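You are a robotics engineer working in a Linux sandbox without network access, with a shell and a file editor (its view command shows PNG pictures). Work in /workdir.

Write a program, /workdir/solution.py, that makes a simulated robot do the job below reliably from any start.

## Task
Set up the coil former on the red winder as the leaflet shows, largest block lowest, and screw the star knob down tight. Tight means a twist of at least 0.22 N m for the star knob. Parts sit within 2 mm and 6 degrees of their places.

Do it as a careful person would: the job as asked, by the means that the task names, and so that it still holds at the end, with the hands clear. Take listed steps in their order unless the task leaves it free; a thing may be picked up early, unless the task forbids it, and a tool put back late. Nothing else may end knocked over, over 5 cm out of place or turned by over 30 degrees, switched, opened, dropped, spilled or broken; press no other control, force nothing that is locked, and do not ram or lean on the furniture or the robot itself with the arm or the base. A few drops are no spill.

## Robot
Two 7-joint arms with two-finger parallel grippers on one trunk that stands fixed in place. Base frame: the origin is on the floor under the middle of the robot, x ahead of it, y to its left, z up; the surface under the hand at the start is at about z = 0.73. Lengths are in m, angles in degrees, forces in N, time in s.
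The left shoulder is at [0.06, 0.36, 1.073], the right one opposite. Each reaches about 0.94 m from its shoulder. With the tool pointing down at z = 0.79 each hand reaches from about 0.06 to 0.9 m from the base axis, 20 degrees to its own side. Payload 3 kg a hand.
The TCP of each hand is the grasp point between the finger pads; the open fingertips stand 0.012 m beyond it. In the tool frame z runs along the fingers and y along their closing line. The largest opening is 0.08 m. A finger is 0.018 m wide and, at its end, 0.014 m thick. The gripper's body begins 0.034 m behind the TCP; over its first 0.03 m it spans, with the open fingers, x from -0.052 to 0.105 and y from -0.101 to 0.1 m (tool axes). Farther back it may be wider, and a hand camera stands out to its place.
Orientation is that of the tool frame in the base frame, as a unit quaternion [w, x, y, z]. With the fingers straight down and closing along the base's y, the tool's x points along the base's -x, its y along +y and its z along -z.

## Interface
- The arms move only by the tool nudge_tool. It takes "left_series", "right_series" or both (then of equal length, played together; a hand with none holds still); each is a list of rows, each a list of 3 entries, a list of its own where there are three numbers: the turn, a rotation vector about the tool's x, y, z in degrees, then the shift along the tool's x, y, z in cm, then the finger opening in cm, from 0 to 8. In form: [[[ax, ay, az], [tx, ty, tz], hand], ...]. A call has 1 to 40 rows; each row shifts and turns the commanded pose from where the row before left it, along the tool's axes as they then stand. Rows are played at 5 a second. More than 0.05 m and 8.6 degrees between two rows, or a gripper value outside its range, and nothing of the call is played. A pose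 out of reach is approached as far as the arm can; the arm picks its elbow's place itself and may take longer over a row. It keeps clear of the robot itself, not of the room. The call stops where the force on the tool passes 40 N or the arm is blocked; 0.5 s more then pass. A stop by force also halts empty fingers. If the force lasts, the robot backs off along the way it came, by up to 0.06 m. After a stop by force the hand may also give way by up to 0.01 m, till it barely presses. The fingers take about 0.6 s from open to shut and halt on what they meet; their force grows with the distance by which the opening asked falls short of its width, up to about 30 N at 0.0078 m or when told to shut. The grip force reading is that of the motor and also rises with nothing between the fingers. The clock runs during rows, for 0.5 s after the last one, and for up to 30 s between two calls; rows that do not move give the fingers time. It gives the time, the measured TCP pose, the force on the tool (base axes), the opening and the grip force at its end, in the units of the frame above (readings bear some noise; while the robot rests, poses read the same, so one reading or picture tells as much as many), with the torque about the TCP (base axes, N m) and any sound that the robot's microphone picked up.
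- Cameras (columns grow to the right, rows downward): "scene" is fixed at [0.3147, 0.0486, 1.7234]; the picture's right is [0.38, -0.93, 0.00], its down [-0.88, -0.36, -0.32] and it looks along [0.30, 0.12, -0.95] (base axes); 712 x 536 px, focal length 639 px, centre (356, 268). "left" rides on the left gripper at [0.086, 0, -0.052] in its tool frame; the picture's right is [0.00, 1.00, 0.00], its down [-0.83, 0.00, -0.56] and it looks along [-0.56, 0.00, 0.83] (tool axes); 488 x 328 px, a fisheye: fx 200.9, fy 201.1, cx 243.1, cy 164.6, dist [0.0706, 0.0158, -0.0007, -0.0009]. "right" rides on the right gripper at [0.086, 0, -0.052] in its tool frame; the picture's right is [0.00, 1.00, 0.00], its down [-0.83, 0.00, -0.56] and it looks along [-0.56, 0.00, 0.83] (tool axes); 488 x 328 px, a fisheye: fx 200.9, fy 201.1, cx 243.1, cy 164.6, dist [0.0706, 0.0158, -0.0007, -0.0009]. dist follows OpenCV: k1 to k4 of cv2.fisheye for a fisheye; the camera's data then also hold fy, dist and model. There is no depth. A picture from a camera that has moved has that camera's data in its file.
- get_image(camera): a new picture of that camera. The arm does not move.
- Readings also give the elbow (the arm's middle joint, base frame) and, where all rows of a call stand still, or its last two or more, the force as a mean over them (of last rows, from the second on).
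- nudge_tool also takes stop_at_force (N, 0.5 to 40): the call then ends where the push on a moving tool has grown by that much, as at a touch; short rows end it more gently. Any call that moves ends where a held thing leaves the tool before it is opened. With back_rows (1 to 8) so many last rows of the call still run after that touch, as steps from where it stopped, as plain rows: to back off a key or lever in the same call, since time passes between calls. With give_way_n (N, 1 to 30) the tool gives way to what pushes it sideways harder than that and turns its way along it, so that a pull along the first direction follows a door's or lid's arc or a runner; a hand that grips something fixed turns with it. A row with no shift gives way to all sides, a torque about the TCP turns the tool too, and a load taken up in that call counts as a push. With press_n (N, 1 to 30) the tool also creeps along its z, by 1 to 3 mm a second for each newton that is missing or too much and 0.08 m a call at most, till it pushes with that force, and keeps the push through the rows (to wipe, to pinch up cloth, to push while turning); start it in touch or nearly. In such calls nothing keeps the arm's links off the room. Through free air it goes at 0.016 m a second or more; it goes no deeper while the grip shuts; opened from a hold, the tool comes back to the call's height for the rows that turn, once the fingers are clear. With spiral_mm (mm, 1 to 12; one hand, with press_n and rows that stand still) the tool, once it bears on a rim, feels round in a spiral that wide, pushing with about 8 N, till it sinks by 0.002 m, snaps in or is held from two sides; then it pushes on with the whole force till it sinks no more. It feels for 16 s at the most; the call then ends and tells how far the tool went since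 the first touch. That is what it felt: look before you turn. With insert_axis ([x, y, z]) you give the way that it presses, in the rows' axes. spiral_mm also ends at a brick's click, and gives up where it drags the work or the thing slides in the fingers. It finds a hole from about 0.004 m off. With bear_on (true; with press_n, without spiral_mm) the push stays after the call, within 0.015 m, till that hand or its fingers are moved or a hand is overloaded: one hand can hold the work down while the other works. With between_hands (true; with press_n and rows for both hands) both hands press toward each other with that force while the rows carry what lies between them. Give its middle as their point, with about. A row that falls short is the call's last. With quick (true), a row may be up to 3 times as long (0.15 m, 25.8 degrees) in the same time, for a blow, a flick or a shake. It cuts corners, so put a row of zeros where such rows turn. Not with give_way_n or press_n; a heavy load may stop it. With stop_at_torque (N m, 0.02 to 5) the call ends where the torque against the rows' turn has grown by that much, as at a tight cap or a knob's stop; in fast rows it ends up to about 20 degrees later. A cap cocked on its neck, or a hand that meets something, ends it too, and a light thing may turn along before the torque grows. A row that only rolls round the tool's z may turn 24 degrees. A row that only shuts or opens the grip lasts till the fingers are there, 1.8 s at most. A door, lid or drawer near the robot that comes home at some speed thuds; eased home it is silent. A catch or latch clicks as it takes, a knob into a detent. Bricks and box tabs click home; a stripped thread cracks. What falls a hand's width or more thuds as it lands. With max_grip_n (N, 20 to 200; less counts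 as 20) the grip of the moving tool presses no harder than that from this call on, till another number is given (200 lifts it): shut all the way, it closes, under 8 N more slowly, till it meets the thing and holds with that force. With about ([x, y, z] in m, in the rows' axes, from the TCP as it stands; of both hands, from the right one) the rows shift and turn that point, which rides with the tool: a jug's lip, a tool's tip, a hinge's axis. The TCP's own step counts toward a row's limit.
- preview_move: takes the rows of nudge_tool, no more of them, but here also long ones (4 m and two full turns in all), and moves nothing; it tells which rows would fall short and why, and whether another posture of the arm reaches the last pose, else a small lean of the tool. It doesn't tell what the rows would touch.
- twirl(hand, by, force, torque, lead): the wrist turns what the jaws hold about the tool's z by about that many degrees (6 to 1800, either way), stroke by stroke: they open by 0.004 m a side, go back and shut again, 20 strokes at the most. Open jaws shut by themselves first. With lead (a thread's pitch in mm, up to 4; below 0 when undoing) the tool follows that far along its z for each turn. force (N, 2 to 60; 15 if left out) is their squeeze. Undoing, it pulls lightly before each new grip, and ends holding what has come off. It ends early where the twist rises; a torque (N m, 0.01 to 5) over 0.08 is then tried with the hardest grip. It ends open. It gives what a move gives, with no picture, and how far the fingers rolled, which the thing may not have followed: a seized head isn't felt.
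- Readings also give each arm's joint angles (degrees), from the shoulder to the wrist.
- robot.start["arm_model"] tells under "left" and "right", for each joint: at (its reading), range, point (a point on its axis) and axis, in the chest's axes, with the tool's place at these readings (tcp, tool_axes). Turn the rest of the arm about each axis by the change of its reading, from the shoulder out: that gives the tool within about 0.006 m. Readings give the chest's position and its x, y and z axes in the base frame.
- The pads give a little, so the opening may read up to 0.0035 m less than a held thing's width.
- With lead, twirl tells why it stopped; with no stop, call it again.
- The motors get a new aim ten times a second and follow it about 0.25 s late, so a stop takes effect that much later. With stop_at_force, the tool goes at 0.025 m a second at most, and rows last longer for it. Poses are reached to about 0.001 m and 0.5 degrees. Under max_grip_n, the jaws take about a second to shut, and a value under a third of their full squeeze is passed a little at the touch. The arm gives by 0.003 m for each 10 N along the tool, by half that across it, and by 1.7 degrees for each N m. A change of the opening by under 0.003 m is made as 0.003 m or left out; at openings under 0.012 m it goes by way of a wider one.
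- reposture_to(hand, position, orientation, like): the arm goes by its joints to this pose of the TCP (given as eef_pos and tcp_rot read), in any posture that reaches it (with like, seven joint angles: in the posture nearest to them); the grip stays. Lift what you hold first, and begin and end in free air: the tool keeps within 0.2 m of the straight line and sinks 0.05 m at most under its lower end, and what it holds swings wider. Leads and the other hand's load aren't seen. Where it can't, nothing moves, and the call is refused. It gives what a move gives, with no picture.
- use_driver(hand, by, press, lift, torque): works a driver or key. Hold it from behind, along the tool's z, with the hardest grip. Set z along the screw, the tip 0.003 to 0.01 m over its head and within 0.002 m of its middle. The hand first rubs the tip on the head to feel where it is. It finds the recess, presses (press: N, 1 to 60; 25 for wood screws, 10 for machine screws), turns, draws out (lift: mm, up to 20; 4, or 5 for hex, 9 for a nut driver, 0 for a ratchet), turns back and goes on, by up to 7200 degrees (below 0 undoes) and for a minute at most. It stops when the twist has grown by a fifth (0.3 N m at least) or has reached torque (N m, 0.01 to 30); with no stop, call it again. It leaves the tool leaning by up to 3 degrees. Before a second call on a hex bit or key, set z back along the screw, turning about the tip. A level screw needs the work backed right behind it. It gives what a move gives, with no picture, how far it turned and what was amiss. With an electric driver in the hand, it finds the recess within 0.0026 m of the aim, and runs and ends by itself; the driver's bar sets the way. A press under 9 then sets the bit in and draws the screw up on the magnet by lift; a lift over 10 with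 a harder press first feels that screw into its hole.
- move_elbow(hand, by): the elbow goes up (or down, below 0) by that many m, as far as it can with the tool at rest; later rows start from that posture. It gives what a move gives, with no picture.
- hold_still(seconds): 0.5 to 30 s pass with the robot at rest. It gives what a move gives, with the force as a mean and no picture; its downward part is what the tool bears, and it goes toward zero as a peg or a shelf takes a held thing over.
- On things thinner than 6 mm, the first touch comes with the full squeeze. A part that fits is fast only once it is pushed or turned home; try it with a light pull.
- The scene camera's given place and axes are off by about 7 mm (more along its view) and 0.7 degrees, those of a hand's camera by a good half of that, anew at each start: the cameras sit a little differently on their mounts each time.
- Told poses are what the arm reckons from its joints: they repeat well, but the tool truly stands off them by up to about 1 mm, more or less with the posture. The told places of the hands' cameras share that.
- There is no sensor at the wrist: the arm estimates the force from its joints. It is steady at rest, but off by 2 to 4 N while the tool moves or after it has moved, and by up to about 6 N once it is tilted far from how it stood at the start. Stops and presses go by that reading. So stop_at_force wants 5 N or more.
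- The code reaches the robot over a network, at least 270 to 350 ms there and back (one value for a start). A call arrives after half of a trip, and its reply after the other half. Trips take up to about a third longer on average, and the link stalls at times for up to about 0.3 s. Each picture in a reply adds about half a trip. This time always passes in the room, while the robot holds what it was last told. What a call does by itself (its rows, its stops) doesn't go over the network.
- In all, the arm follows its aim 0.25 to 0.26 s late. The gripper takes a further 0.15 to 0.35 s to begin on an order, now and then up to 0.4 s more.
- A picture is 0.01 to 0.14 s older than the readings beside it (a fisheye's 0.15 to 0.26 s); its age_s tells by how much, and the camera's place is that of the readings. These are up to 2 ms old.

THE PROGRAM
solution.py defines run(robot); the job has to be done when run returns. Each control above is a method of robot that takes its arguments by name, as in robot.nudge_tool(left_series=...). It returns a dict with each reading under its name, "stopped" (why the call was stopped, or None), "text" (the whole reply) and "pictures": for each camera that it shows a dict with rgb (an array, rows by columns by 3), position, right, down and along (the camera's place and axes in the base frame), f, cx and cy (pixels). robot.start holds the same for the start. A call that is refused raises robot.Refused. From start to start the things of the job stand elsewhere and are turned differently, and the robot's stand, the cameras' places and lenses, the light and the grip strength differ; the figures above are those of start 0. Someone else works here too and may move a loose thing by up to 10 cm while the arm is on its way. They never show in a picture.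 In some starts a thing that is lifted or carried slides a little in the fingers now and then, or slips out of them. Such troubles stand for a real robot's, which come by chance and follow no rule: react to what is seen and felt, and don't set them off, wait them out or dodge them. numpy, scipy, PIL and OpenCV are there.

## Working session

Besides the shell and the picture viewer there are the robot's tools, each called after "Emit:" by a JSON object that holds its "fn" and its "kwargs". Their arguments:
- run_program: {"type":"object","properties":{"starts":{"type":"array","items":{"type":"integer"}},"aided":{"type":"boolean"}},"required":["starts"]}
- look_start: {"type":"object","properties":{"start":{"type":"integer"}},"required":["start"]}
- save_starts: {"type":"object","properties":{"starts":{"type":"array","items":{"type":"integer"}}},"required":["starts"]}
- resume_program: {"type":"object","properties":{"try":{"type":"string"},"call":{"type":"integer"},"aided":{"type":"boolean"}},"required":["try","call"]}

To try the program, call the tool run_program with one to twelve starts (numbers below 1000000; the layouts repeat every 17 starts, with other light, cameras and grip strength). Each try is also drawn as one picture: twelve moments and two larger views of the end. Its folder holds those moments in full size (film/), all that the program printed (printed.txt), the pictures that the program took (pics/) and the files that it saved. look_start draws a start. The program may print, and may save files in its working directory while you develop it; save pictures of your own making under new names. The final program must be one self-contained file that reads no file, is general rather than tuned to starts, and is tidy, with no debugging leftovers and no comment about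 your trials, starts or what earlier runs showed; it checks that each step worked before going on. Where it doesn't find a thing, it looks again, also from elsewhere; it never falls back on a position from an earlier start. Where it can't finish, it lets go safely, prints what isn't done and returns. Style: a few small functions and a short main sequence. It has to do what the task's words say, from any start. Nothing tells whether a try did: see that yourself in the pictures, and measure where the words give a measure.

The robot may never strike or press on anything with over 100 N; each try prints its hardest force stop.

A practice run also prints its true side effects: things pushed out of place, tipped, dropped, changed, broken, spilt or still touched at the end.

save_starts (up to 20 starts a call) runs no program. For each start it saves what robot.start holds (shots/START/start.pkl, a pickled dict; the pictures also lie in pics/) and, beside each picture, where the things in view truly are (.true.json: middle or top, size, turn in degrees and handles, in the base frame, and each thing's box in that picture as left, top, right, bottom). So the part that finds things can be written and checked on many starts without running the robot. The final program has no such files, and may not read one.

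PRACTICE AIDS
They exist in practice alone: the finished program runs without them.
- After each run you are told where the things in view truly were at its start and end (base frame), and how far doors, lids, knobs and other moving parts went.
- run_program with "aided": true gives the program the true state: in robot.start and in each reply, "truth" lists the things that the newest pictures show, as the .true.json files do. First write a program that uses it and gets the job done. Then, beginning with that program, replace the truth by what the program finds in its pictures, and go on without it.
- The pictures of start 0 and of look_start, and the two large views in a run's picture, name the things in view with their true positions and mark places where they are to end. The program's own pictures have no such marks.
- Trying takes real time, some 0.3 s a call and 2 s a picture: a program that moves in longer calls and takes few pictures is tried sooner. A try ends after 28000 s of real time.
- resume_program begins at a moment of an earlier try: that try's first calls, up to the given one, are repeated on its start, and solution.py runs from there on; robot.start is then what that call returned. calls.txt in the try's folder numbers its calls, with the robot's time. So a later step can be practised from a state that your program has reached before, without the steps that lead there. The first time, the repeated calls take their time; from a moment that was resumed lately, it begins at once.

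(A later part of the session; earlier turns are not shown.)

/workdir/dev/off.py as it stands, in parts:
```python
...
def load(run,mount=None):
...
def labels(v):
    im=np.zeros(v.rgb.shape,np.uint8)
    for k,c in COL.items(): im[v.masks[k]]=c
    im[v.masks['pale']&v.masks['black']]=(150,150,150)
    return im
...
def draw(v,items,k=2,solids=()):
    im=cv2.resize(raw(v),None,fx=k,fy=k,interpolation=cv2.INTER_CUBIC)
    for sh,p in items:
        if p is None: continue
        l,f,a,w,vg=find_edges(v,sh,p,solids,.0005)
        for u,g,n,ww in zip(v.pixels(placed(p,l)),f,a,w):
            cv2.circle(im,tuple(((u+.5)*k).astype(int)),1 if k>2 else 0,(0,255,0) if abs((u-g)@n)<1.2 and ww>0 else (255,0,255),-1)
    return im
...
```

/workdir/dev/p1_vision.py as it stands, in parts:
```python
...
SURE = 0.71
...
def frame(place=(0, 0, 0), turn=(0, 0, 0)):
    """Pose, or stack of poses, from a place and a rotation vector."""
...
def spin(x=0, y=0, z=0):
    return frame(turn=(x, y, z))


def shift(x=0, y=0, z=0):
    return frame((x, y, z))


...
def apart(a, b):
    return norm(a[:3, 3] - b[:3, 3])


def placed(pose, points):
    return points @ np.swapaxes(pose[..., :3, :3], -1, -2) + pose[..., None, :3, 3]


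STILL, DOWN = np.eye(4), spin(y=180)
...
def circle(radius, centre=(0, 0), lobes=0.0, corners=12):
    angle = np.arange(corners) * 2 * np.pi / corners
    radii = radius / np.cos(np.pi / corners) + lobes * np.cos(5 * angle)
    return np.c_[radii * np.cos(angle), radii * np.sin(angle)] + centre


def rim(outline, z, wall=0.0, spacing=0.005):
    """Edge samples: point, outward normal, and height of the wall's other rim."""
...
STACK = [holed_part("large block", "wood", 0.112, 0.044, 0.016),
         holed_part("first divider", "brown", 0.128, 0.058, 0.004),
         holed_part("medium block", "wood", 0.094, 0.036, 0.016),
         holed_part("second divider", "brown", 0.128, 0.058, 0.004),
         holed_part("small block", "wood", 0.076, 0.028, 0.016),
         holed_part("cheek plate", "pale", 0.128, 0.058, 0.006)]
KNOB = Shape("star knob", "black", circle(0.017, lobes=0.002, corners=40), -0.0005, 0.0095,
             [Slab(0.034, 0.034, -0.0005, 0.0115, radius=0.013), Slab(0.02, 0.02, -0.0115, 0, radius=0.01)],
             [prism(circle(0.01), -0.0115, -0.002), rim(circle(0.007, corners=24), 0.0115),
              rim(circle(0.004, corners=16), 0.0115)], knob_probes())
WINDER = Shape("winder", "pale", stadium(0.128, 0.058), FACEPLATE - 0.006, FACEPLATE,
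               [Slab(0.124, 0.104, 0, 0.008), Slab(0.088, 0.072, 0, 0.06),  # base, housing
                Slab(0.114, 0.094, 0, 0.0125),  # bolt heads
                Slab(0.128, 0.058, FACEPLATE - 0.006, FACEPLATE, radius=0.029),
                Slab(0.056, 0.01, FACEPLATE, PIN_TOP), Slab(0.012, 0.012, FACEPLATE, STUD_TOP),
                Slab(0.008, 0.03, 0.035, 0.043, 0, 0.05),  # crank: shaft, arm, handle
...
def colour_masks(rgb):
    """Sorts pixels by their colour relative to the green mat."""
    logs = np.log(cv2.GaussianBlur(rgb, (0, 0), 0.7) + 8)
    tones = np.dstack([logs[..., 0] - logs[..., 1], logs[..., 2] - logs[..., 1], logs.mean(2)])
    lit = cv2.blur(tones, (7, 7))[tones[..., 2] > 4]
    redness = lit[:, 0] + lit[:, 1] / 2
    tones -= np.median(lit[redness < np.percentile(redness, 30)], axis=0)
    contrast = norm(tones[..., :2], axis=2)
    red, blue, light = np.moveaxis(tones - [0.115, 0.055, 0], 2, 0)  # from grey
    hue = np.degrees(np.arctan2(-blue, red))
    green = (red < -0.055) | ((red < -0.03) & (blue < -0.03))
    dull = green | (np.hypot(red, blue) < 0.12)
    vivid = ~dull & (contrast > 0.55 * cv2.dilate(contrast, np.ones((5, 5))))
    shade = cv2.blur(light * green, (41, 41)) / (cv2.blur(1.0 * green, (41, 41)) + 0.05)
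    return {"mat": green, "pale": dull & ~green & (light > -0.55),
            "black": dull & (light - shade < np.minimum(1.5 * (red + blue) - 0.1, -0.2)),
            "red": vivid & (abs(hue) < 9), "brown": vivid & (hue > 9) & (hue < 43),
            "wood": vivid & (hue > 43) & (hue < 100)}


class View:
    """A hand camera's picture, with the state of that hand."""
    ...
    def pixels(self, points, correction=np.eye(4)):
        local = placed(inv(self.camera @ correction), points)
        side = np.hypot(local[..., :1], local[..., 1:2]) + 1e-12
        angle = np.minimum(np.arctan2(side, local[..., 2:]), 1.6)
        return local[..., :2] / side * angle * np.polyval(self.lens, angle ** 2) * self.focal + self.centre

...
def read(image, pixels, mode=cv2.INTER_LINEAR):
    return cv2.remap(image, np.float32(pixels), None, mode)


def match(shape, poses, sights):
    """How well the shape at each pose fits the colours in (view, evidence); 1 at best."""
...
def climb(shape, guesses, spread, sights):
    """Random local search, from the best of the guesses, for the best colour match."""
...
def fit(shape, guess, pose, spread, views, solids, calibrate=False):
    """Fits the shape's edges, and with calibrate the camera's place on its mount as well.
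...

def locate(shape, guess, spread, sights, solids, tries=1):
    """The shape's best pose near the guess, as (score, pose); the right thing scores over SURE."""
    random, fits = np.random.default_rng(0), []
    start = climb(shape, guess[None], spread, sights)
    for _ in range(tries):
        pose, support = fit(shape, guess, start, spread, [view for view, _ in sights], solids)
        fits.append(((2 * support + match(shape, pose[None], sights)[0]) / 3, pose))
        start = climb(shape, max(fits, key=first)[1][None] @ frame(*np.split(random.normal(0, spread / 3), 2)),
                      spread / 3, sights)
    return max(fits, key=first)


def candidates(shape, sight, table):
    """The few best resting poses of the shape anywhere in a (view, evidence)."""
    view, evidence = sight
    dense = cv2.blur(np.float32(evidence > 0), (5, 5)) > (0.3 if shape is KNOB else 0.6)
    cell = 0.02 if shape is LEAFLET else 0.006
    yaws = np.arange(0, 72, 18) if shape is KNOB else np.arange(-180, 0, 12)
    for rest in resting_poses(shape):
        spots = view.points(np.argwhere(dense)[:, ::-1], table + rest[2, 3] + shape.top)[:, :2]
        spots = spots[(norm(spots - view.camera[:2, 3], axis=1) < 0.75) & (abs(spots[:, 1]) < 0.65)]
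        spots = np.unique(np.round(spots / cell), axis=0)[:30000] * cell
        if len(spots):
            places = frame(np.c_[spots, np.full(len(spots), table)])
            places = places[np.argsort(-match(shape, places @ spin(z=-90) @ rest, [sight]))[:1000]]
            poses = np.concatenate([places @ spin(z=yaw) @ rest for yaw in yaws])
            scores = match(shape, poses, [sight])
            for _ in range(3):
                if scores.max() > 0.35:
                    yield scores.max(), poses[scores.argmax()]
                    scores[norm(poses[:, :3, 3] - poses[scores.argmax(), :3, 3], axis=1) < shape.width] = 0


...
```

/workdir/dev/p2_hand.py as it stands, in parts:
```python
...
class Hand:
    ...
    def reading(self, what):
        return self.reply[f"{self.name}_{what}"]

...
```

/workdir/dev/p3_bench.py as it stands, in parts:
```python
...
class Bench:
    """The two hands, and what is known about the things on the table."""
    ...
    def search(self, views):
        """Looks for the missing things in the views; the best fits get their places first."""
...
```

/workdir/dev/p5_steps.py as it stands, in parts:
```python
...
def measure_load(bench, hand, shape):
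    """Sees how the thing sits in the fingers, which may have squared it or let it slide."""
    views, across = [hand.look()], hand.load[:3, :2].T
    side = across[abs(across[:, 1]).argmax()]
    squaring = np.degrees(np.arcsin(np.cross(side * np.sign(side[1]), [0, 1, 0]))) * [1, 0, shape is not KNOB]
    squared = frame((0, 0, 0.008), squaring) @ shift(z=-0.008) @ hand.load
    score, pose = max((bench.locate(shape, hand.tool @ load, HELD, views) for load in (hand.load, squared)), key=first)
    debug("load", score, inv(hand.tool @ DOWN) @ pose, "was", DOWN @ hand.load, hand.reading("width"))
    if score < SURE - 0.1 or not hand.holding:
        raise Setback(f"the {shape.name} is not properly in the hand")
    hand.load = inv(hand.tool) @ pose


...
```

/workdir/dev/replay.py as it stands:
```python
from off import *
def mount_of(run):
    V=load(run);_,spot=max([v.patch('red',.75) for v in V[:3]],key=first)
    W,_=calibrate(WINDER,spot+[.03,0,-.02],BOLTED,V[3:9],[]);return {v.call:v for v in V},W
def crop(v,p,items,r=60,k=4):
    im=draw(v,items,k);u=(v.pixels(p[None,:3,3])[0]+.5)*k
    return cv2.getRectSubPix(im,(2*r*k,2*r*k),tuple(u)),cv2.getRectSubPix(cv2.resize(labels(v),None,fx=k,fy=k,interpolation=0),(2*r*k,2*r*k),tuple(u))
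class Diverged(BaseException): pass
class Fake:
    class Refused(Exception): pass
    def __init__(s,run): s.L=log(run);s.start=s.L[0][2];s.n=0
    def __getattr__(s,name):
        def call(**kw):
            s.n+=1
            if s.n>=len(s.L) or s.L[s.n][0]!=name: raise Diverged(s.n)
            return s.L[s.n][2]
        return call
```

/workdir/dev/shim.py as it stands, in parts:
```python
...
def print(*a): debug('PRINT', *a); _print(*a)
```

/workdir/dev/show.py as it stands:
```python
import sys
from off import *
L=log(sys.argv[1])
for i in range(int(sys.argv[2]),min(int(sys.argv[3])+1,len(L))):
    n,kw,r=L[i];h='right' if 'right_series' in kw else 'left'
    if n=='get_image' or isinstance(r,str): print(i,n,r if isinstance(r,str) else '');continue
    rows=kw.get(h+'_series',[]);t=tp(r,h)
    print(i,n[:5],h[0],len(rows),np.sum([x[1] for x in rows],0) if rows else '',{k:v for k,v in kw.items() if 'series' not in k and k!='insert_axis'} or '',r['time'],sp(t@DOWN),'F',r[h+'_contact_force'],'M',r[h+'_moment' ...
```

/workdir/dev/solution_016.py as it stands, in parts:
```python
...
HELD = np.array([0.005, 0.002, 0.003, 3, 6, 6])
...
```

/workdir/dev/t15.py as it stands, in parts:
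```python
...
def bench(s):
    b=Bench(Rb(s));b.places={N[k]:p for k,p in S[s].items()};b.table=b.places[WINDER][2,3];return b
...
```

View /workdir/dev/m1.png

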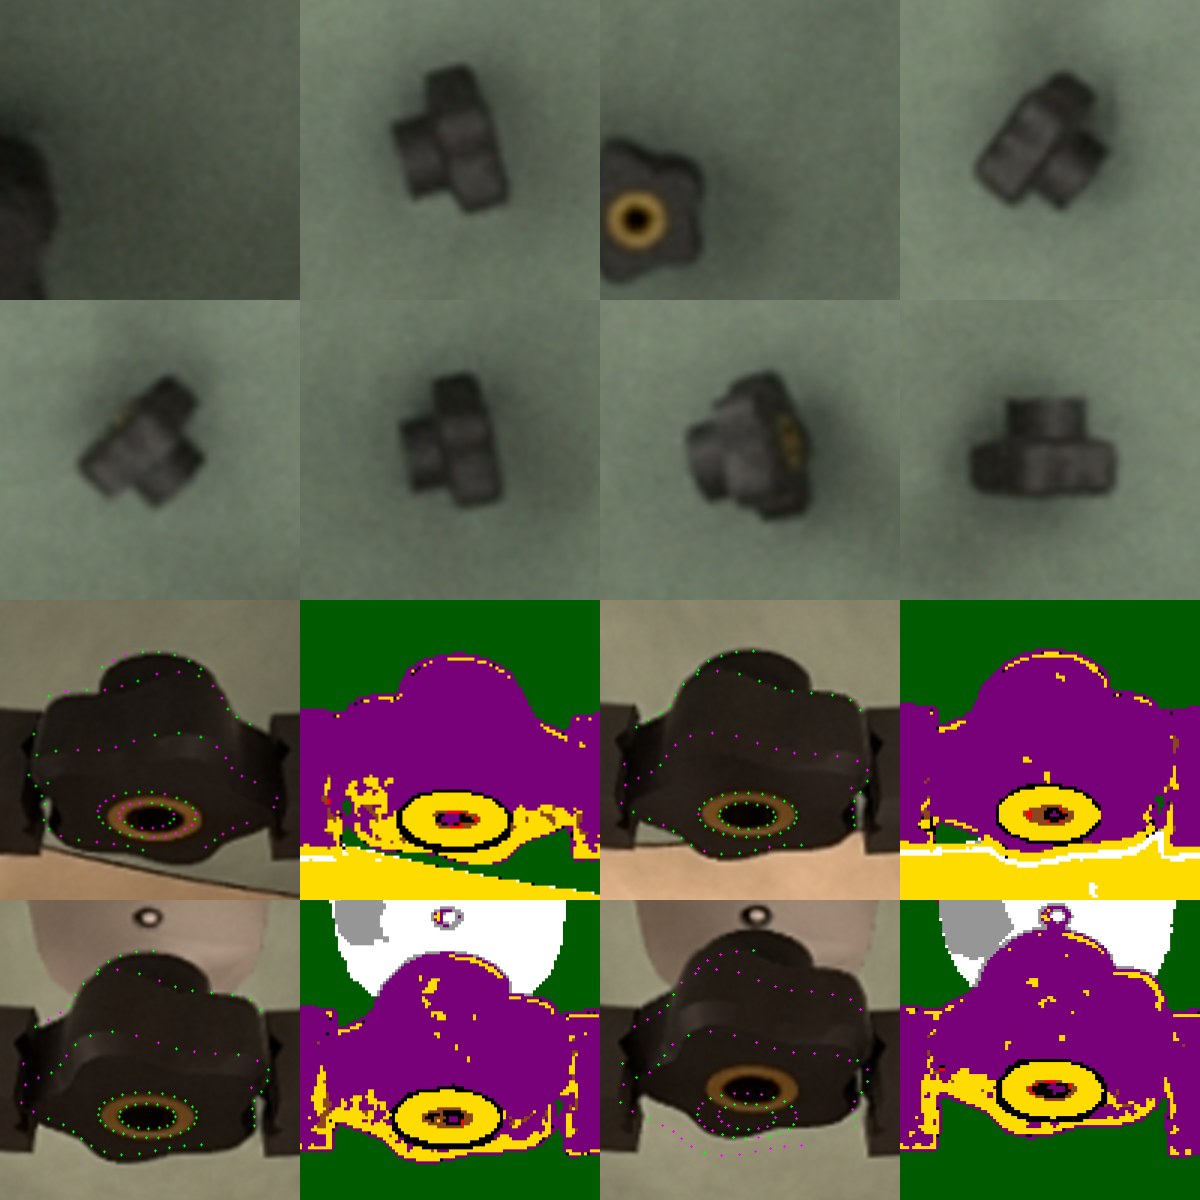

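```bash
cd /workdir/dev; python3 show.py 016_start39 205 238 200 | cut -c1-330; grep -h "Trying\|left the tool" ../runs/016*/debug.txt | cut -c1-150 | sed 's/^[0-9]* //' | sort | uniq -c
```

```text
205 get_image 
206 nudge l 2 [-0.43 -0.09  2.91] {'stop_at_force': 8} 506.2 [747.8  84.9 750.4] yaw 35.9 tilt 8.1 F [-1.7, 0.2, 3.3] M [-0.13, -0.3, -0.01] 0.055 
207 nudge l 4 [0. 0. 0.]  508.2 [747.8  84.8 750.5] yaw 35.9 tilt 8.1 F [-1.7, 0.2, 3.3] M [-0.1, -0.29, 0.01] 0.035 
208 nudge l 2 [-1.02  0.18 -0.21] {'stop_at_force': 12} 509.6 [755.   92.3 750.7] yaw 35.9 tilt 8.1 F [-1.4, -1.1, 2.7] M [0.07, -0.29, -0.3] 0.035 
209 nudge l 5 [ 0.56  0.01 -3.96]  511.5 [755.5  92.1 791.2] yaw 35.9 tilt 8.1 F [-0.6, -1.4, 1.5] M [0.21, -0.14, -0.3] 0.035 
210 nudge l 10 [  1.88   0.02 -13.26]  514.4 [755.1  92.5 924.5] yaw 35.9 tilt 8.1 F [-2.2, -1.4, 2.7] M [0.17, -0.39, -0.17] 0.035 
211 nudge l 2 [ 0.   -0.06 -0.07]  515.6 [755.8  91.4 925.4] yaw 35.9 tilt 8.1 F [-2.4, -1.1, 3.5] M [0.17, -0.43, -0.24] 0.035 
212 get_image 
213 nudge l 11 [28.35 -2.95  4.03]  520.0 [ 540.3 -100.2  925.7] yaw 35.7 tilt 8.2 F [-0.4, -0.2, 3.3] M [0.12, -0.12, -0.2] 0.035 
214 nudge l 8 [-2.09 -0.22 14.25]  522.4 [ 541.8 -100.1  781.5] yaw 36.0 tilt 8.1 F [-2.3, -2.1, 2.5] M [0.4, -0.3, -0.12] 0.035 
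215 nudge l 2 [-0.34  0.02  2.97] {'stop_at_force': 8} 524.7 [ 540.9 -100.7  751.4] yaw 35.9 tilt 8.1 F [-0.8, -1.1, 2.1] M [0.04, -0.09, -0.19] 0.035 
216 nudge l 4 [0. 0. 0.]  526.7 [ 540.9 -100.6  751.4] yaw 35.9 tilt 8.2 F [-0.8, -1.1, 2.4] M [0.02, -0.08, -0.17] 0.055 
217 nudge l 9 [  2.48   0.11 -17.2 ]  529.3 [ 540.8 -101.4  925.8] yaw 35.9 tilt 8.1 F [-2.2, -2.6, 4.0] M [0.23, -0.24, 0.02] 0.055 
218 nudge l 2 [-0.06  0.06  0.06]  530.6 [ 540.8 -101.3  924.6] yaw 35.9 tilt 8.2 F [-0.2, -1.6, 3.7] M [0.19, -0.12, -0.09] 0.055 
219 nudge l 4 [0. 0. 0.]  532.6 [ 541.1 -101.1  924.7] yaw 35.9 tilt 8.2 F [-2.5, 0.7, 3.2] M [-0.1, -0.26, -0.17] 0.0748 
220 nudge l 2 [ 0.01  0.   -0.05]  533.9 [ 541.1 -101.1  924.7] yaw 35.9 tilt 8.2 F [-2.5, 0.7, 3.2] M [-0.11, -0.27, -0.16] 0.0748 
221 nudge l 16 [ 0.19 -0.03 -0.03]  538.0 [ 539.3 -100.8  925.4] yaw -73.4 tilt 0.2 F [0.3, -1.6, 3.8] M [0.09, -0.01, 0.02] 0.055 
222 get_image 
223 nudge l 2 [-0.04 -0.09  0.02]  540.0 [ 538.6 -101.4  925.3] yaw -73.3 tilt 0.2 F [0.3, -1.8, 2.5] M [0.25, 0.12, -0.14] 0.055 
224 nudge l 7 [-0.03 -0.01 14.5 ]  542.2 [ 538.1 -100.9  780.1] yaw -73.2 tilt 0.1 F [-0.4, 1.4, 1.9] M [-0.04, 0.01, -0.02] 0.055 
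225 get_image 
226 nudge l 2 [-0.07  0.02  2.98] {'stop_at_force': 8} 545.0 [ 538.6 -101.9  750.5] yaw -73.2 tilt 0.1 F [-2.0, 0.2, 2.4] M [0.16, -0.29, -0.22] 0.055 
227 nudge l 4 [0. 0. 0.]  547.0 [ 538.6 -101.6  750.2] yaw -73.3 tilt 0.2 F [-1.1, 3.0, 3.2] M [-0.22, -0.08, -0.25] 0.035 
228 nudge l 5 [-0.01 -0.01 -4.  ]  548.8 [ 538.8 -102.1  789.6] yaw -73.2 tilt 0.2 F [-2.8, -0.7, 1.0] M [0.23, -0.26, -0.22] 0.0251 stopped in row 5 (left hand): the held thing left the tool; the commanded pose is now the measured one
229 nudge l 10 [ -0.03  -0.04 -13.56]  552.0 [ 539.6 -102.   925.6] yaw -73.2 tilt 0.2 F [-0.3, -0.9, 2.2] M [0.27, -0.08, -0.19] 0.0 
230 nudge l 2 [ 0.16 -0.01  0.04]  553.3 [ 538.2 -100.6  925.4] yaw -73.3 tilt 0.2 F [-0.3, -0.4, 2.8] M [0.29, -0.14, -0.21] 0.0 
231 nudge l 8 [ 0.02  0.13 14.32]  555.8 [ 539.5 -100.4  781.5] yaw -73.3 tilt 0.2 F [-2.3, -0.9, 2.4] M [0.11, -0.32, -0.14] 0.0 
232 nudge l 2 [ 0.01 -0.04  2.93] {'stop_at_force': 8} 557.5 [ 539.6 -100.5  770.5] yaw -73.2 tilt 0.2 F [0.2, 0.9, 3.2] M [-0.04, 0.0, -0.29] 0.0 stopped in row 1 (left hand): the force on the tool changed by as much as was asked; the commanded pose now lies on the row's line, as far along as the tool got
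233 nudge l 4 [0. 0. 0.]  559.5 [ 539.7 -100.5  770.5] yaw -73.2 tilt 0.2 F [0.3, 0.9, 3.2] M [-0.01, -0.01, -0.31] 0.02 
234 nudge l 8 [ -0.04  -0.05 -15.47]  562.0 [ 539.1 -100.   924.6] yaw -73.2 tilt 0.2 F [-1.6, -0.4, 2.2] M [0.1, -0.51, -0.25] 0.02 
235 nudge l 2 [-0.07  0.04 -0.06]  563.2 [ 539.5 -101.1  925.8] yaw -73.2 tilt 0.2 F [-0.4, -0.3, 1.9] M [0.03, -0.2, -0.24] 0.02 
236 nudge l 4 [0. 0. 0.]  565.3 [ 539.6 -101.1  925.7] yaw -73.2 tilt 0.2 F [-0.4, -0.3, 1.8] M [0.05, -0.18, -0.2] 0.04 
237 nudge l 2 [0. 0. 0.]  566.5 [ 539.6 -101.1  925.7] yaw -73.2 tilt 0.2 F [-0.4, -0.3, 1.8] M [0.02, -0.21, -0.21] 0.04 
238 nudge l 2 [0.07 0.01 0.05]  567.8 [ 539.7 -101.   924.6] yaw -73.2 tilt 0.2 F [-1.2, -0.9, 2.9] M [0.08, -0.21, -0.12] 0.055 
      1    t=548.8 nudge_tool: stopped in row 5 (left hand): the held thing left the tool; the commanded pose is now the measured one 
      1 PRINT Trying again: stopped in row 5 (left hand): the held thing left the tool; the commanded pose is now the measured one.
      1 PRINT Trying again: the cheek plate is not properly in the hand.
      1 PRINT Trying again: the large block is not properly in the hand.
      1 PRINT Trying again: the medium block is not properly in the hand.
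      1 PRINT Trying again: the small block is not properly in the hand.
      1 PRINT Trying again: the star knob has been moved.
      1 PRINT Trying again: the star knob is no longer where it was.
     10 PRINT Trying again: the star knob is not properly in the hand.
```

```bash
cd /workdir/runs; for r in 40 41 45 47 50; do echo == $r; grep -B2 "Trying" 016_start$r/debug.txt | head -12 | cut -c1-170; done; echo; grep -h " seat " 016*/debug.txt | cut -d' ' -f3- | sort | cut -c1-70 | awk '{printf "%s | ", $0; if (NR%2==0) print ""}'
```

```text
== 40
208 load 0.723 (-0.4 -0.3 -10.7 y125.4 t2.1) was (0.1 1.7 -10.6 y126.1 t0.4) 0.0351
210 load 0.582 (-0.6 -0.1 -11.0 y125.2 t2.1) was (-0.4 -0.3 -10.7 y125.4 t2.1) 0.0351
210 PRINT Trying again: the star knob is not properly in the hand.
--
220 confirm star knob 0.954 (420.1 -68.9 740.2 y35.9 t0.0)
220 grip left 0.0124 [0.419 -0.069 0.75 -90.1 -0 -0] 0.055 [0 0 0]
223 PRINT Trying again: the star knob has been moved.
== 41
119 load 0.722 (-0.2 -0.4 -16.4 y-0.1 t20.4) was (0.1 0.4 -12.7 y-7.7 t15.9) 0.0275
121 load 0.601 (-0.0 0.4 -16.6 y1.3 t20.1) was (-0.2 -0.4 -16.4 y-0.1 t20.4) 0.0275
121 PRINT Trying again: the small block is not properly in the hand.
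== 45
224 grip left 1.25 [0.798 0.102 0.749 -163 -0 -4] 0.056 [0 0 0]
233 load 0.569 (-5.5 -2.6 -5.5 y-152.6 t7.2) was (-0.0 0.9 -8.5 y-162.1 t4.1) 0.0352
233 PRINT Trying again: the star knob is not properly in the hand.
== 47
21 grip left 0.111 [0.495 -0.283 0.749 -56.3 -0 -0] 0.064 [0 0 0]
30 load 0.515 (-1.3 0.7 -7.9 y0.3 t18.9) was (0.2 0.2 -12.3 y-0.0 t0.2) 0.0432
30 PRINT Trying again: the large block is not properly in the hand.
== 50
73 grip left 1.51 [0.599 -0.26 0.748 -89.6 -24 -0] 0.056 [0 0 0]
82 load 0.508 (-5.4 -1.2 -8.9 y-1.5 t22.7) was (0.5 0.2 -12.1 y-0.3 t23.7) 0.0356
82 PRINT Trying again: the medium block is not properly in the hand.
--
183 grip left 0.0375 [0.706 -0.077 0.75 -64.1 -0 0] 0.055 [0 0 0]
192 load 0.287 (-2.5 0.7 -16.7 y92.6 t2.9) was (-0.4 -1.4 -9.6 y90.2 t0.3) 0.0349
192 PRINT Trying again: the star knob is not properly in the hand.
--
211 load 0.643 (-0.5 -0.1 -9.1 y124.8 t1.9) was (0.1 0.8 -9.5 y126.3 t0.3) 0.0348
213 load 0.501 (-0.2 -0.3 -8.8 y124.8 t1.8) was (-0.5 -0.1 -9.1 y124.8 t1.9) 0.0348
213 PRINT Trying again: the star knob is not properly in the hand.
--

cheek plate 0.791 (0.1 -0.2 -0.6 y-1.0 t0.2) | cheek plate 0.827 (0.2 -0.3 -1.1 y-0.3 t0.6) | 
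cheek plate 0.829 (-0.2 0.4 -0.0 y-0.4 t1.2) | cheek plate 0.847 (-0.8 -0.2 -0.1 y-0.3 t0.4) | 
cheek plate 0.849 (-0.1 -0.0 -0.6 y0.1 t0.6) | cheek plate 0.851 (-0.7 -0.2 -0.3 y-1.0 t0.8) | 
cheek plate 0.862 (-0.1 -0.5 -0.4 y-0.3 t1.2) | cheek plate 0.865 (-0.0 -0.0 -0.3 y-1.1 t1.2) | 
cheek plate 0.866 (-0.3 -0.2 -0.3 y-0.3 t0.2) | cheek plate 0.866 (-0.4 -0.5 -0.6 y-0.3 t0.7) | 
cheek plate 0.873 (-0.3 0.2 -0.5 y-0.3 t0.7) | cheek plate 0.875 (-0.2 -0.3 -0.5 y-0.7 t0.9) | 
first divider 0.814 (-0.1 -0.4 0.0 y-0.2 t0.4) | first divider 0.815 (-0.4 0.3 -0.0 y-0.7 t0.9) | 
first divider 0.821 (0.2 -0.1 -0.4 y0.2 t0.6) | first divider 0.827 (0.2 0.4 -0.2 y-0.0 t0.3) | 
first divider 0.828 (-0.2 0.4 -0.4 y-0.4 t0.8) | first divider 0.828 (0.1 0.5 -0.8 y0.0 t0.6) | 
first divider 0.831 (-0.4 0.3 -0.4 y0.3 t1.1) | first divider 0.836 (-0.4 0.3 0.2 y-0.9 t0.3) | 
first divider 0.841 (-0.2 -0.3 -0.2 y-0.4 t0.6) | first divider 0.841 (-0.3 -0.0 -0.1 y0.5 t0.2) | 
first divider 0.846 (-0.4 0.3 -0.6 y-0.2 t0.5) | first divider 0.852 (-0.2 -0.4 0.0 y-0.0 t0.8) | 
large block 0.79 (-0.2 0.4 0.0 y-0.3 t0.8) | large block 0.816 (-0.1 0.3 -0.4 y-0.0 t0.7) | 
large block 0.82 (-0.4 0.1 -0.2 y-1.1 t1.3) | large block 0.825 (-0.1 0.2 -0.9 y-0.6 t1.6) | 
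large block 0.829 (-0.4 0.3 -0.5 y-0.9 t1.1) | large block 0.83 (-0.3 0.0 -0.3 y-0.2 t1.3) | 
large block 0.832 (-0.2 0.3 -0.0 y-0.9 t1.1) | large block 0.837 (-1.0 0.1 -0.4 y-0.0 t1.4) | 
large block 0.842 (-0.1 -0.2 -0.2 y-0.7 t0.9) | large block 0.848 (-0.3 0.3 -0.2 y-0.7 t0.8) | 
large block 0.853 (-0.1 0.0 -0.2 y0.1 t1.4) | large block 0.864 (-0.4 -0.0 -0.1 y-0.5 t1.4) | 
medium block 0.774 (-0.1 0.1 0.1 y0.4 t0.4) | medium block 0.781 (-0.0 0.4 -0.2 y-0.3 t1.0) | 
medium block 0.799 (-0.3 0.3 -0.2 y-0.0 t1.1) | medium block 0.804 (-0.5 0.2 0.1 y-0.1 t0.9) | 
medium block 0.81 (-0.2 -0.0 0.3 y0.5 t0.6) | medium block 0.813 (-0.1 -0.3 0.1 y-0.1 t0.5) | 
medium block 0.825 (-0.4 -0.1 0.2 y0.5 t0.9) | medium block 0.831 (-0.1 0.2 -0.4 y0.0 t1.1) | 
medium block 0.841 (-0.4 -0.1 0.0 y-0.1 t1.1) | medium block 0.841 (-0.5 0.2 0.6 y0.0 t0.7) | 
medium block 0.852 (-0.2 0.3 -0.2 y-0.1 t1.1) | medium block 0.854 (-0.4 -0.3 0.1 y-0.2 t1.2) | 
second divider 0.751 (-0.9 0.1 -0.2 y-0.3 t1.7) | second divider 0.753 (-0.2 -0.4 -0.1 y0.7 t0.4) | 
second divider 0.759 (-0.5 0.4 -0.5 y-0.2 t1.0) | second divider 0.764 (-0.4 0.3 -0.4 y-0.5 t1.1) | 
second divider 0.789 (-1.1 0.2 -0.2 y-1.3 t0.9) | second divider 0.79 (-0.5 0.1 -0.3 y-0.4 t1.2) | 
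second divider 0.794 (-0.5 -0.1 -0.4 y-0.4 t1.4) | second divider 0.799 (-0.3 0.2 -0.2 y-0.4 t0.4) | 
second divider 0.809 (-1.1 0.1 -0.1 y-0.6 t0.8) | second divider 0.821 (-0.7 -0.4 0.0 y-0.3 t1.0) | 
second divider 0.823 (-0.2 -0.2 -0.1 y-0.1 t0.8) | second divider 0.825 (-0.8 0.1 0.0 y0.5 t0.9) | 
small block 0.741 (-0.1 -0.4 0.1 y-0.3 t0.7) | small block 0.763 (-0.6 0.1 -0.4 y-0.8 t1.0) | 
small block 0.778 (-0.3 0.6 0.0 y-0.4 t0.7) | small block 0.779 (-0.2 -0.1 -0.3 y-1.1 t0.4) | 
small block 0.781 (-0.0 -0.2 -0.2 y-0.2 t1.1) | small block 0.783 (-0.4 0.6 0.1 y-0.1 t1.0) | 
small block 0.805 (-0.5 0.0 0.1 y-0.8 t0.4) | small block 0.824 (-0.5 -0.4 -0.4 y-0.4 t1.3) | 
small block 0.826 (0.0 -0.2 -0.3 y-0.4 t1.4) | small block 0.843 (-0.5 -0.2 0.2 y0.2 t1.4) | 
small block 0.847 (-0.7 -0.1 -0.3 y-0.6 t1.5) | small block 0.854 (-0.6 -0.0 0.5 y0.5 t0.7) | 
star knob 0.74 (0.1 0.3 -0.6 y32.0 t0.1) | star knob 0.747 (-0.0 0.1 -0.5 y8.6 t0.1) | 
star knob 0.754 (-0.0 0.1 -0.1 y46.8 t0.9) | star knob 0.754 (-0.1 -0.2 -0.3 y18.8 t0.1) | 
star knob 0.761 (0.1 0.4 -0.6 y16.9 t0.6) | star knob 0.762 (-0.2 0.0 -0.3 y47.3 t0.5) | 
star knob 0.765 (0.1 0.3 -0.4 y65.4 t0.3) | star knob 0.772 (0.0 0.1 -0.5 y-0.4 t0.5) | 
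star knob 0.773 (-0.2 -0.0 -0.2 y10.1 t1.0) | star knob 0.774 (-0.4 -0.0 -0.3 y3.0 t0.6) | 
star knob 0.776 (-0.2 0.1 -0.3 y75.9 t0.8) | star knob 0.777 (-0.3 -0.0 -0.2 y11.6 t1.1) | 
star knob 0.777 (0.0 0.2 -0.6 y40.8 t0.8) | star knob 0.778 (-0.3 0.0 0.1 y6.9 t1.3) | 
star knob 0.779 (-0.2 0.1 -0.5 y13.6 t1.4) | star knob 0.786 (-0.1 0.0 0.0 y63.7 t1.4) | 
star knob 0.791 (-0.0 0.1 -0.6 y8.1 t1.0) | star knob 0.792 (-0.4 -0.1 -0.4 y10.1 t1.4) | 
star knob 0.792 (0.0 0.2 -0.3 y39.1 t0.8) | star knob 0.801 (-0.5 0.1 -0.4 y11.2 t1.2) | 
star knob 0.802 (-0.4 0.1 -0.6 y-5.6 t0.7) | star knob 0.808 (-0.0 0.2 -0.4 y8.2 t0.7) | 
star knob 0.813 (-0.1 -0.0 -0.3 y9.2 t1.2) | star knob 0.82 (-0.3 0.3 -0.3 y70.2 t1.2) | 
star knob 0.833 (0.2 -0.0 -0.2 y12.2 t1.2) | star knob 0.836 (0.3 0.1 -0.3 y-1.3 t1.1) | 
```

```bash
cd /workdir/dev; cat > t21.py <<'E'
"""collect the load cases of a batch"""
from replay import *
import re
N={s.name:s for s in [*STACK,KNOB]}
out=[]
for d in sorted(glob.glob('/workdir/runs/'+sys.argv[1]+'*')):
    run=os.path.basename(d);F=Fake(run);run_=globals()['run'] if 0 else None
    cases=[]
    src=''.join(open(f).read() for f in sorted(glob.glob('p[0-9]_*.py')))
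    G={'debug':lambda *a:None,'print':lambda *a:None};exec(src,G)
    ml=G['measure_load']
    def spy(bench,hand,shape):
        c=dict(run=run,call=F.n+1,shape=shape.name,load=hand.load.copy(),tool=hand.tool,mount=hand.mount.copy(),width=hand.reading('width'),pic=F.L[F.n+1][2]['pictures'][hand.name],fixed=[(s.name,p) for s,p in bench.places.items() if s not in bench.loose])
        out.append(c);ml(bench,hand,shape);c['got']=hand.load.copy()
    G['measure_load']=spy
    try: G['run'](F)
    except Diverged as e: print(run,'diverged',e)
    print(run,len(out),flush=True)
pickle.dump(out,open(sys.argv[2],'wb'))
E
(timeout 570 python3 t21.py '016_start[35]' loadsA.pkl &  timeout 570 python3 t21.py 016_start4 loadsB.pkl; wait)
```

```text
016_start37 14
016_start40 17
016_start38 30
016_start41 33
016_start43 47
016_start39 44
016_start44 61
016_start50 71
016_start45 77
016_start46 91
016_start47 107
016_start49 122
```

```bash
cd /workdir/dev; cat > loads.py <<'E'
from replay import *
N={s.name:s for s in [*STACK,KNOB,WINDER]}
def cases(*files):
    C=sum((pickle.load(open(f,'rb')) for f in files or sorted(glob.glob('loads?.pkl'))),[])
    return C
def view(c): return View(c['pic'],c['mount'].copy(),c['tool'],c['width'])
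E
cat > t22.py <<'E'
from loads import *
ims=[]
for c in cases():
    if 'got' in c or (c['run'][-2:]=='50' and c['call']>100): continue
    v=view(c);sh=N[c['shape']];p=c['tool']@c['load'];print(c['run'],c['call'],sh.name)
    ims.append(np.hstack([draw(v,[(sh,p)],1)[:,94:394],labels(v)[:,94:394]]))
cv2.imwrite('m1.png',np.vstack([np.hstack(ims[i:i+2]) for i in range(0,6,2)]))
E
python3 t22.py
```

```text
016_start39 169 cheek plate
016_start50 82 medium block
016_start40 210 star knob
016_start41 121 small block
016_start45 233 star knob
016_start47 30 large block
```

View /workdir/dev/m1.png

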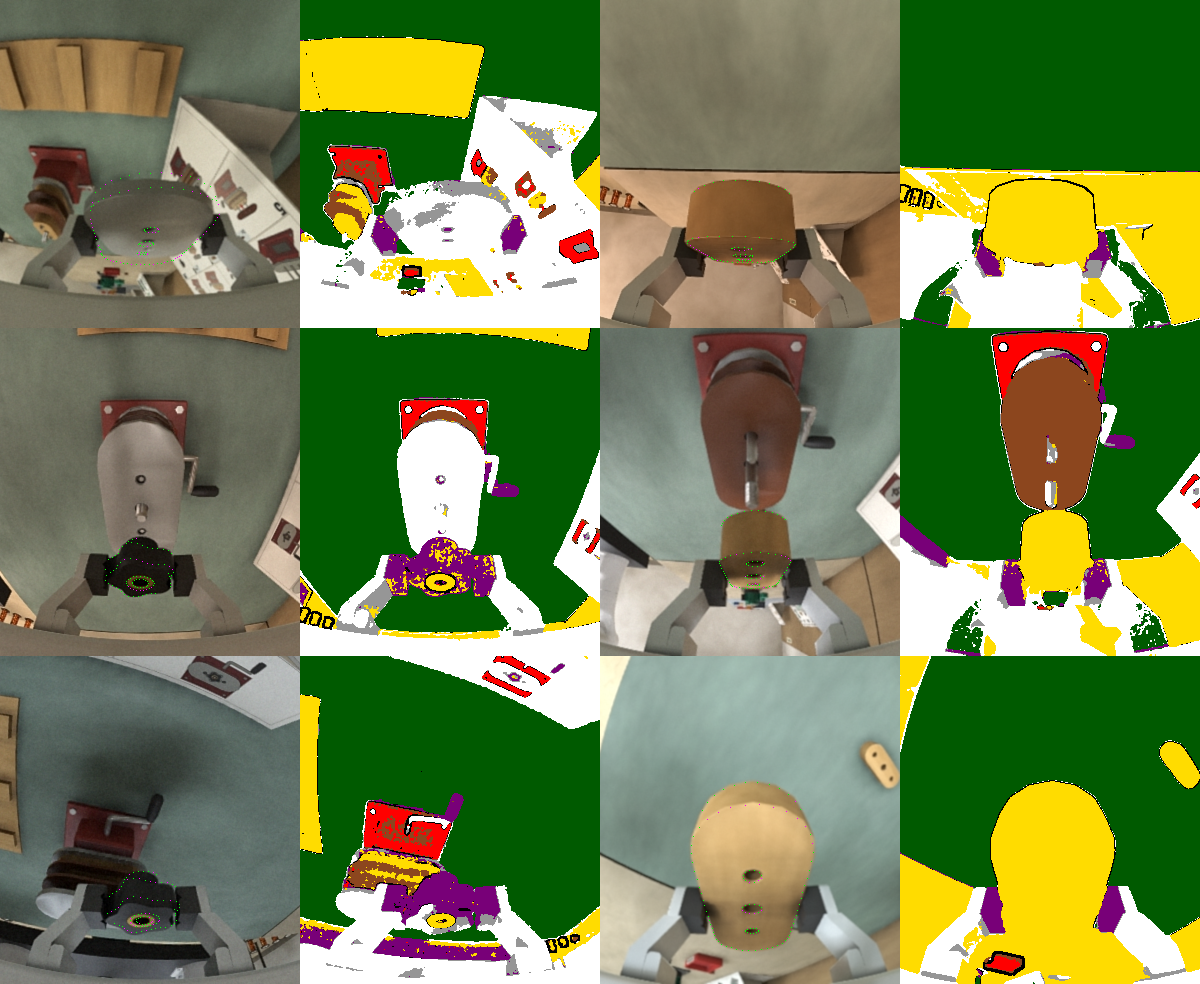

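```bash
cd /workdir/dev; cat > t23.py <<'E'
from loads import *
def tones(rgb):
    logs = np.log(cv2.GaussianBlur(rgb, (0, 0), 0.7) + 8)
    tones = np.dstack([logs[..., 0] - logs[..., 1], logs[..., 2] - logs[..., 1], logs.mean(2)])
    lit = cv2.blur(tones, (7, 7))[tones[..., 2] > 4]
    redness = lit[:, 0] + lit[:, 1] / 2
    tones -= np.median(lit[redness < np.percentile(redness, 30)], axis=0)
    return np.float32(tones - [0.115, 0.055, 0])
seen=set()
for name in ('star knob','first divider','large block'):
  for c in cases():
    if c['shape']!=name or 'got' not in c or (c['run'],name) in seen: continue
    seen.add((c['run'],name))
    v=view(c);sh=N[c['shape']];p=c['tool']@c['got']
    pts=np.vstack([rim(circle(r,corners=60),sh.top)[:,:3] for r in (.0105,.012,.013)])
    t=read(tones(v.rgb),v.pixels(placed(p,pts))[None])[0]
    print(c['run'],name,'chroma',np.percentile(np.hypot(t[:,0],t[:,1]),[5,50,80,95]),'light',np.percentile(t[:,2],[5,50,95]))
E
python3 t23.py
```

```text
016_start37 star knob chroma [0.02 0.05 0.07 0.36] light [-1.21 -1.13 -0.77]
016_start38 star knob chroma [0.04 0.07 0.25 0.39] light [-1.18 -1.   -0.5 ]
016_start39 star knob chroma [0.05 0.09 0.12 0.29] light [-1.53 -1.46 -1.23]
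016_start50 star knob chroma [0.04 0.07 0.12 0.48] light [-1.41 -1.27 -1.09]
016_start40 star knob chroma [0.01 0.04 0.08 0.22] light [-1.27 -0.94 -0.78]
016_start41 star knob chroma [0.02 0.05 0.15 0.5 ] light [-1.23 -1.1  -0.85]
016_start43 star knob chroma [0.02 0.05 0.1  0.47] light [-1.27 -1.18 -0.72]
016_start44 star knob chroma [0.02 0.03 0.07 0.35] light [-1.18 -1.11 -0.94]
016_start45 star knob chroma [0.01 0.05 0.07 0.3 ] light [-1.31 -1.22 -1.13]
016_start46 star knob chroma [0.04 0.09 0.14 0.5 ] light [-1.23 -1.15 -0.81]
016_start47 star knob chroma [0.02 0.07 0.14 0.51] light [-1.32 -1.19 -0.72]
016_start49 star knob chroma [0.02 0.04 0.12 0.48] light [-1.1  -1.05 -0.76]
016_start37 first divider chroma [0.32 0.34 0.37 0.4 ] light [-0.9  -0.88 -0.81]
016_start38 first divider chroma [0.29 0.37 0.41 0.44] light [-0.85 -0.8  -0.75]
016_start39 first divider chroma [0.33 0.42 0.44 0.47] light [-1.01 -0.95 -0.86]
016_start50 first divider chroma [0.33 0.4  0.44 0.48] light [-1.03 -0.98 -0.85]
016_start40 first divider chroma [0.3  0.38 0.41 0.43] light [-0.91 -0.84 -0.76]
016_start41 first divider chroma [0.32 0.36 0.42 0.45] light [-1.   -0.92 -0.85]
016_start43 first divider chroma [0.27 0.37 0.39 0.4 ] light [-0.84 -0.76 -0.72]
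016_start44 first divider chroma [0.26 0.29 0.38 0.4 ] light [-0.86 -0.76 -0.65]
016_start45 first divider chroma [0.29 0.38 0.41 0.44] light [-1.   -0.9  -0.81]
016_start46 first divider chroma [0.27 0.36 0.38 0.4 ] light [-0.82 -0.79 -0.75]
016_start47 first divider chroma [0.3  0.36 0.39 0.4 ] light [-0.93 -0.87 -0.77]
016_start49 first divider chroma [0.32 0.36 0.38 0.39] light [-0.83 -0.79 -0.74]
016_start37 large block chroma [0.44 0.47 0.48 0.49] light [-0.61 -0.55 -0.49]
016_start38 large block chroma [0.41 0.44 0.45 0.47] light [-0.41 -0.3  -0.21]
016_start39 large block chroma [0.4  0.43 0.45 0.46] light [-0.55 -0.49 -0.36]
016_start50 large block chroma [0.22 0.26 0.28 0.31] light [-0.32 -0.16 -0.12]
016_start40 large block chroma [0.43 0.44 0.45 0.46] light [-0.42 -0.26 -0.11]
016_start41 large block chroma [0.45 0.48 0.5  0.51] light [-0.76 -0.65 -0.49]
016_start43 large block chroma [0.41 0.43 0.44 0.45] light [-0.48 -0.4  -0.33]
016_start44 large block chroma [0.4  0.42 0.43 0.44] light [-0.57 -0.36 -0.33]
016_start45 large block chroma [0.42 0.45 0.46 0.47] light [-0.57 -0.46 -0.31]
016_start46 large block chroma [0.43 0.45 0.46 0.47] light [-0.4  -0.33 -0.24]
016_start47 large block chroma [0.42 0.44 0.45 0.46] light [-0.33 -0.29 -0.17]
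016_start49 large block chroma [0.41 0.45 0.46 0.47] light [-0.47 -0.41 -0.28]
```

```bash
cd /workdir/dev; git init -q . 2>/dev/null; git add p*.py shim.py >/dev/null 2>&1; git -c user.name=a -c user.email=a@b commit -qm v016 2>&1 | tail -1; python3 - <<'E'
s=open('p1_vision.py').read()
s=s.replace("dull = green | (np.hypot(red, blue) < 0.12)","dull = green | (np.hypot(red, blue) < np.interp(light, (-1, -0.6), (0.23, 0.12)))")
old=s[s.index("def locate("):s.index("def candidates(")]
new='''def locate(shape, guess, spread, sights, solids, tries=1):
    """The shape's best pose near the guess, as (score, pose); the right thing scores over SURE."""
    random, fits = np.random.default_rng(0), []
    for n in range(tries):
        start = guess if n < 2 else max(fits, key=first)[1] @ frame(*np.split(random.normal(0, spread / 3), 2))
        if n % 2 == 0:  # colours can mislead where the background is alike
            start = climb(shape, start[None], spread / (3 if n else 1), sights)
        pose, support = fit(shape, guess, start, spread, [view for view, _ in sights], solids)
        fits.append(((2 * support + match(shape, pose[None], sights)[0]) / 3, pose))
    return max(fits, key=first)


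'''
s=s.replace(old,new)
open('p1_vision.py','w').write(s)
E
cat > t24.py <<'E'
from loads import *
rng=np.random.default_rng(1)
def meas(c,v,load):
    sh=N[c['shape']];b=Bench.__new__(Bench);b.places={N[n]:p for n,p in c['fixed']};b.loose=[]
    class H: pass
    h=H();h.look=lambda:v;h.load=load;h.tool=c['tool'];h.holding=True;h.reading=lambda w:c['width']
    got=[];globals()['debug']=lambda *a:got.append(a)
    import off;off.debug=lambda *a:got.append(a)
    try: measure_load(b,h,sh)
    except Setback: pass
    return got[0][1],got[0][2]
for c in cases(sys.argv[1]):
    v=view(c);t=time.process_time()
    s,p=meas(c,v,c['load']);t=time.process_time()-t
    a=rng.uniform(-2,2);sl=shift(.006*np.sin(a),0,.006*np.cos(a))@shift(z=.008)@spin(y=rng.uniform(-6,6))@shift(z=-.008)
    s2,p2=meas(c,v,inv(sl)@DOWN@p)
    print(c['run'][-2:],c['call'],c['shape'][:6],f'{s:.2f}',sp(p),'old %.1f'%(apart(DOWN@c['got'],p)*1000) if 'got' in c else 'REJ', f'slid {s2:.2f} {apart(p,p2)*1000:.1f} t {t:.1f}',flush=True)
E
(timeout 570 python3 t24.py loadsA.pkl > a.txt & timeout 570 python3 t24.py loadsB.pkl > b.txt; wait); cat a.txt b.txt | wc -l; python3 - <<'E'
import re
for l in open('/workdir/dev/a.txt').readlines()+open('/workdir/dev/b.txt').readlines():
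    s=float(re.search(r' (0\.\d\d) ',l)[1]);o=re.search(r'old (\S+)',l);sl=float(l.split()[-3])
    if s<.66 or not o or float(o[1])>1 or sl>1.2: print(l.strip())
E
```

```text
bash: line 77: git: command not found
193
38 227 star k 0.72 [ 0.9 -0.1 -9.6] yaw 125.3 tilt 7.9 old 0.1 slid 0.68 1.3 t 0.4
38 246 star k 0.75 [ 0.2  0.2 -8.1] yaw 125.8 tilt 0.3 old 0.0 slid 0.74 1.9 t 0.3
39 147 small  0.69 [  0.1   0.2 -12.3] yaw 0.6 tilt 15.9 old 0.1 slid 0.58 6.7 t 0.3
39 149 small  0.70 [  0.1   0.3 -12.4] yaw 0.8 tilt 16.3 old 0.1 slid 0.59 3.6 t 0.3
39 169 cheek  0.61 [ 12.5  -0.1 -11.9] yaw -0.4 tilt 20.3 REJ slid 0.63 0.0 t 0.3
50 82 medium 0.66 [ -0.3   0.1 -11.2] yaw -0.0 tilt 23.5 REJ slid 0.48 4.6 t 0.3
50 192 star k 0.75 [-1.  -0.3 -8.7] yaw 90.9 tilt 0.8 REJ slid 0.73 0.2 t 0.3
50 213 star k 0.66 [-0.2 -0.3 -8.8] yaw 124.9 tilt 1.7 REJ slid 0.66 0.2 t 0.3
50 232 star k 0.67 [ -0.7  -0.1 -13.1] yaw 126.0 tilt 1.5 REJ slid 0.70 0.9 t 0.3
50 253 star k 0.65 [ -1.5  -0.1 -13.4] yaw 125.7 tilt 1.8 REJ slid 0.67 0.3 t 0.3
50 274 star k 0.70 [-0.8 -0.1 -9. ] yaw 125.2 tilt 0.6 REJ slid 0.69 0.4 t 0.3
50 295 star k 0.68 [-0.9 -0.1 -8.3] yaw 125.3 tilt 1.0 REJ slid 0.64 1.4 t 0.3
50 314 star k 0.69 [ 0.4 -0.1 -8. ] yaw 125.6 tilt 1.5 old 0.1 slid 0.67 1.3 t 0.4
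50 316 star k 0.68 [  0.7  -0.4 -10.5] yaw 125.9 tilt 2.1 REJ slid 0.68 0.6 t 0.3
50 337 star k 0.66 [-0.8 -0.4 -7.8] yaw 125.5 tilt 1.0 REJ slid 0.66 0.3 t 0.3
40 210 star k 0.74 [ -0.5  -0.1 -11. ] yaw 125.9 tilt 2.4 REJ slid 0.69 3.7 t 0.3
41 121 small  0.61 [ -0.1   0.1 -16.7] yaw 0.2 tilt 20.3 REJ slid 0.59 0.3 t 0.3
45 233 star k 0.62 [-0.3 -0.6 -8. ] yaw -161.4 tilt 3.6 REJ slid 0.58 10.1 t 0.3
45 252 star k 0.70 [-0.2 -0.1 -9.1] yaw 126.6 tilt 2.2 old 0.1 slid 0.71 1.3 t 0.3
46 165 star k 0.71 [ -0.2  -0.2 -10.1] yaw 55.0 tilt 0.8 old 0.1 slid 0.68 4.4 t 0.3
47 30 large  0.69 [ -0.5   0.3 -11.8] yaw 0.1 tilt 0.1 REJ slid 0.49 4.1 t 0.3
```

```bash
cd /workdir/dev; mkdir -p old; cp solution_016.py old/; python3 - <<'E'
s=open('p5_steps.py').read()
s=s.replace("""    score, pose = max((bench.locate(shape, hand.tool @ load, HELD, views) for load in (hand.load, squared)), key=first)
""","""    loads = [hand.load, *(shift(x, 0, z) @ squared for x, z in product((0, 0.005, -0.005), repeat=2))]
    score, pose = max((bench.locate(shape, hand.tool @ load, HELD, views) for load in loads), key=first)
""").replace("if score < SURE - 0.1 or not hand.holding","if score < SURE - 0.17 or not hand.holding")
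open('p5_steps.py','w').write(s)
E
(timeout 570 python3 t24.py loadsA.pkl > a.txt & timeout 570 python3 t24.py loadsB.pkl > b.txt; wait); cat a.txt b.txt | wc -l; cat > t25.py <<'E'
import re
for l in open('/workdir/dev/a.txt').readlines()+open('/workdir/dev/b.txt').readlines():
    s=float(re.search(r' (0\.\d\d) ',l)[1]);o=re.search(r'old (\S+)',l);sl=float(l.split()[-3])
    if s<.66 or (o and float(o[1])>1) or sl>1.2: print(l.strip())
E
python3 t25.py
```

```text
193
37 163 star k 0.75 [  1.1   0.  -10. ] yaw 17.5 tilt 0.8 old 1.2 slid 0.74 0.8 t 1.6
38 246 star k 0.75 [-0.1  0.2 -7.9] yaw 125.8 tilt 0.3 old 0.4 slid 0.74 2.5 t 1.5
39 169 cheek  0.63 [ 12.4  -0.1 -11.9] yaw -0.4 tilt 20.3 REJ slid 0.63 0.1 t 1.5
50 314 star k 0.69 [ 0.4 -0.1 -8. ] yaw 125.6 tilt 1.5 old 0.1 slid 0.70 2.4 t 1.6
50 335 star k 0.70 [-0.6  0.1 -8. ] yaw 125.5 tilt 1.2 old 0.1 slid 0.70 2.4 t 1.5
40 241 star k 0.80 [  0.9  -0.3 -11. ] yaw 127.2 tilt 1.2 old 1.5 slid 0.77 1.2 t 1.6
45 233 star k 0.62 [-0.3 -0.6 -8. ] yaw -161.4 tilt 3.6 REJ slid 0.58 10.1 t 1.6
45 252 star k 0.70 [ 0.4  0.  -9.4] yaw 126.5 tilt 2.7 old 0.7 slid 0.73 8.6 t 1.5
```

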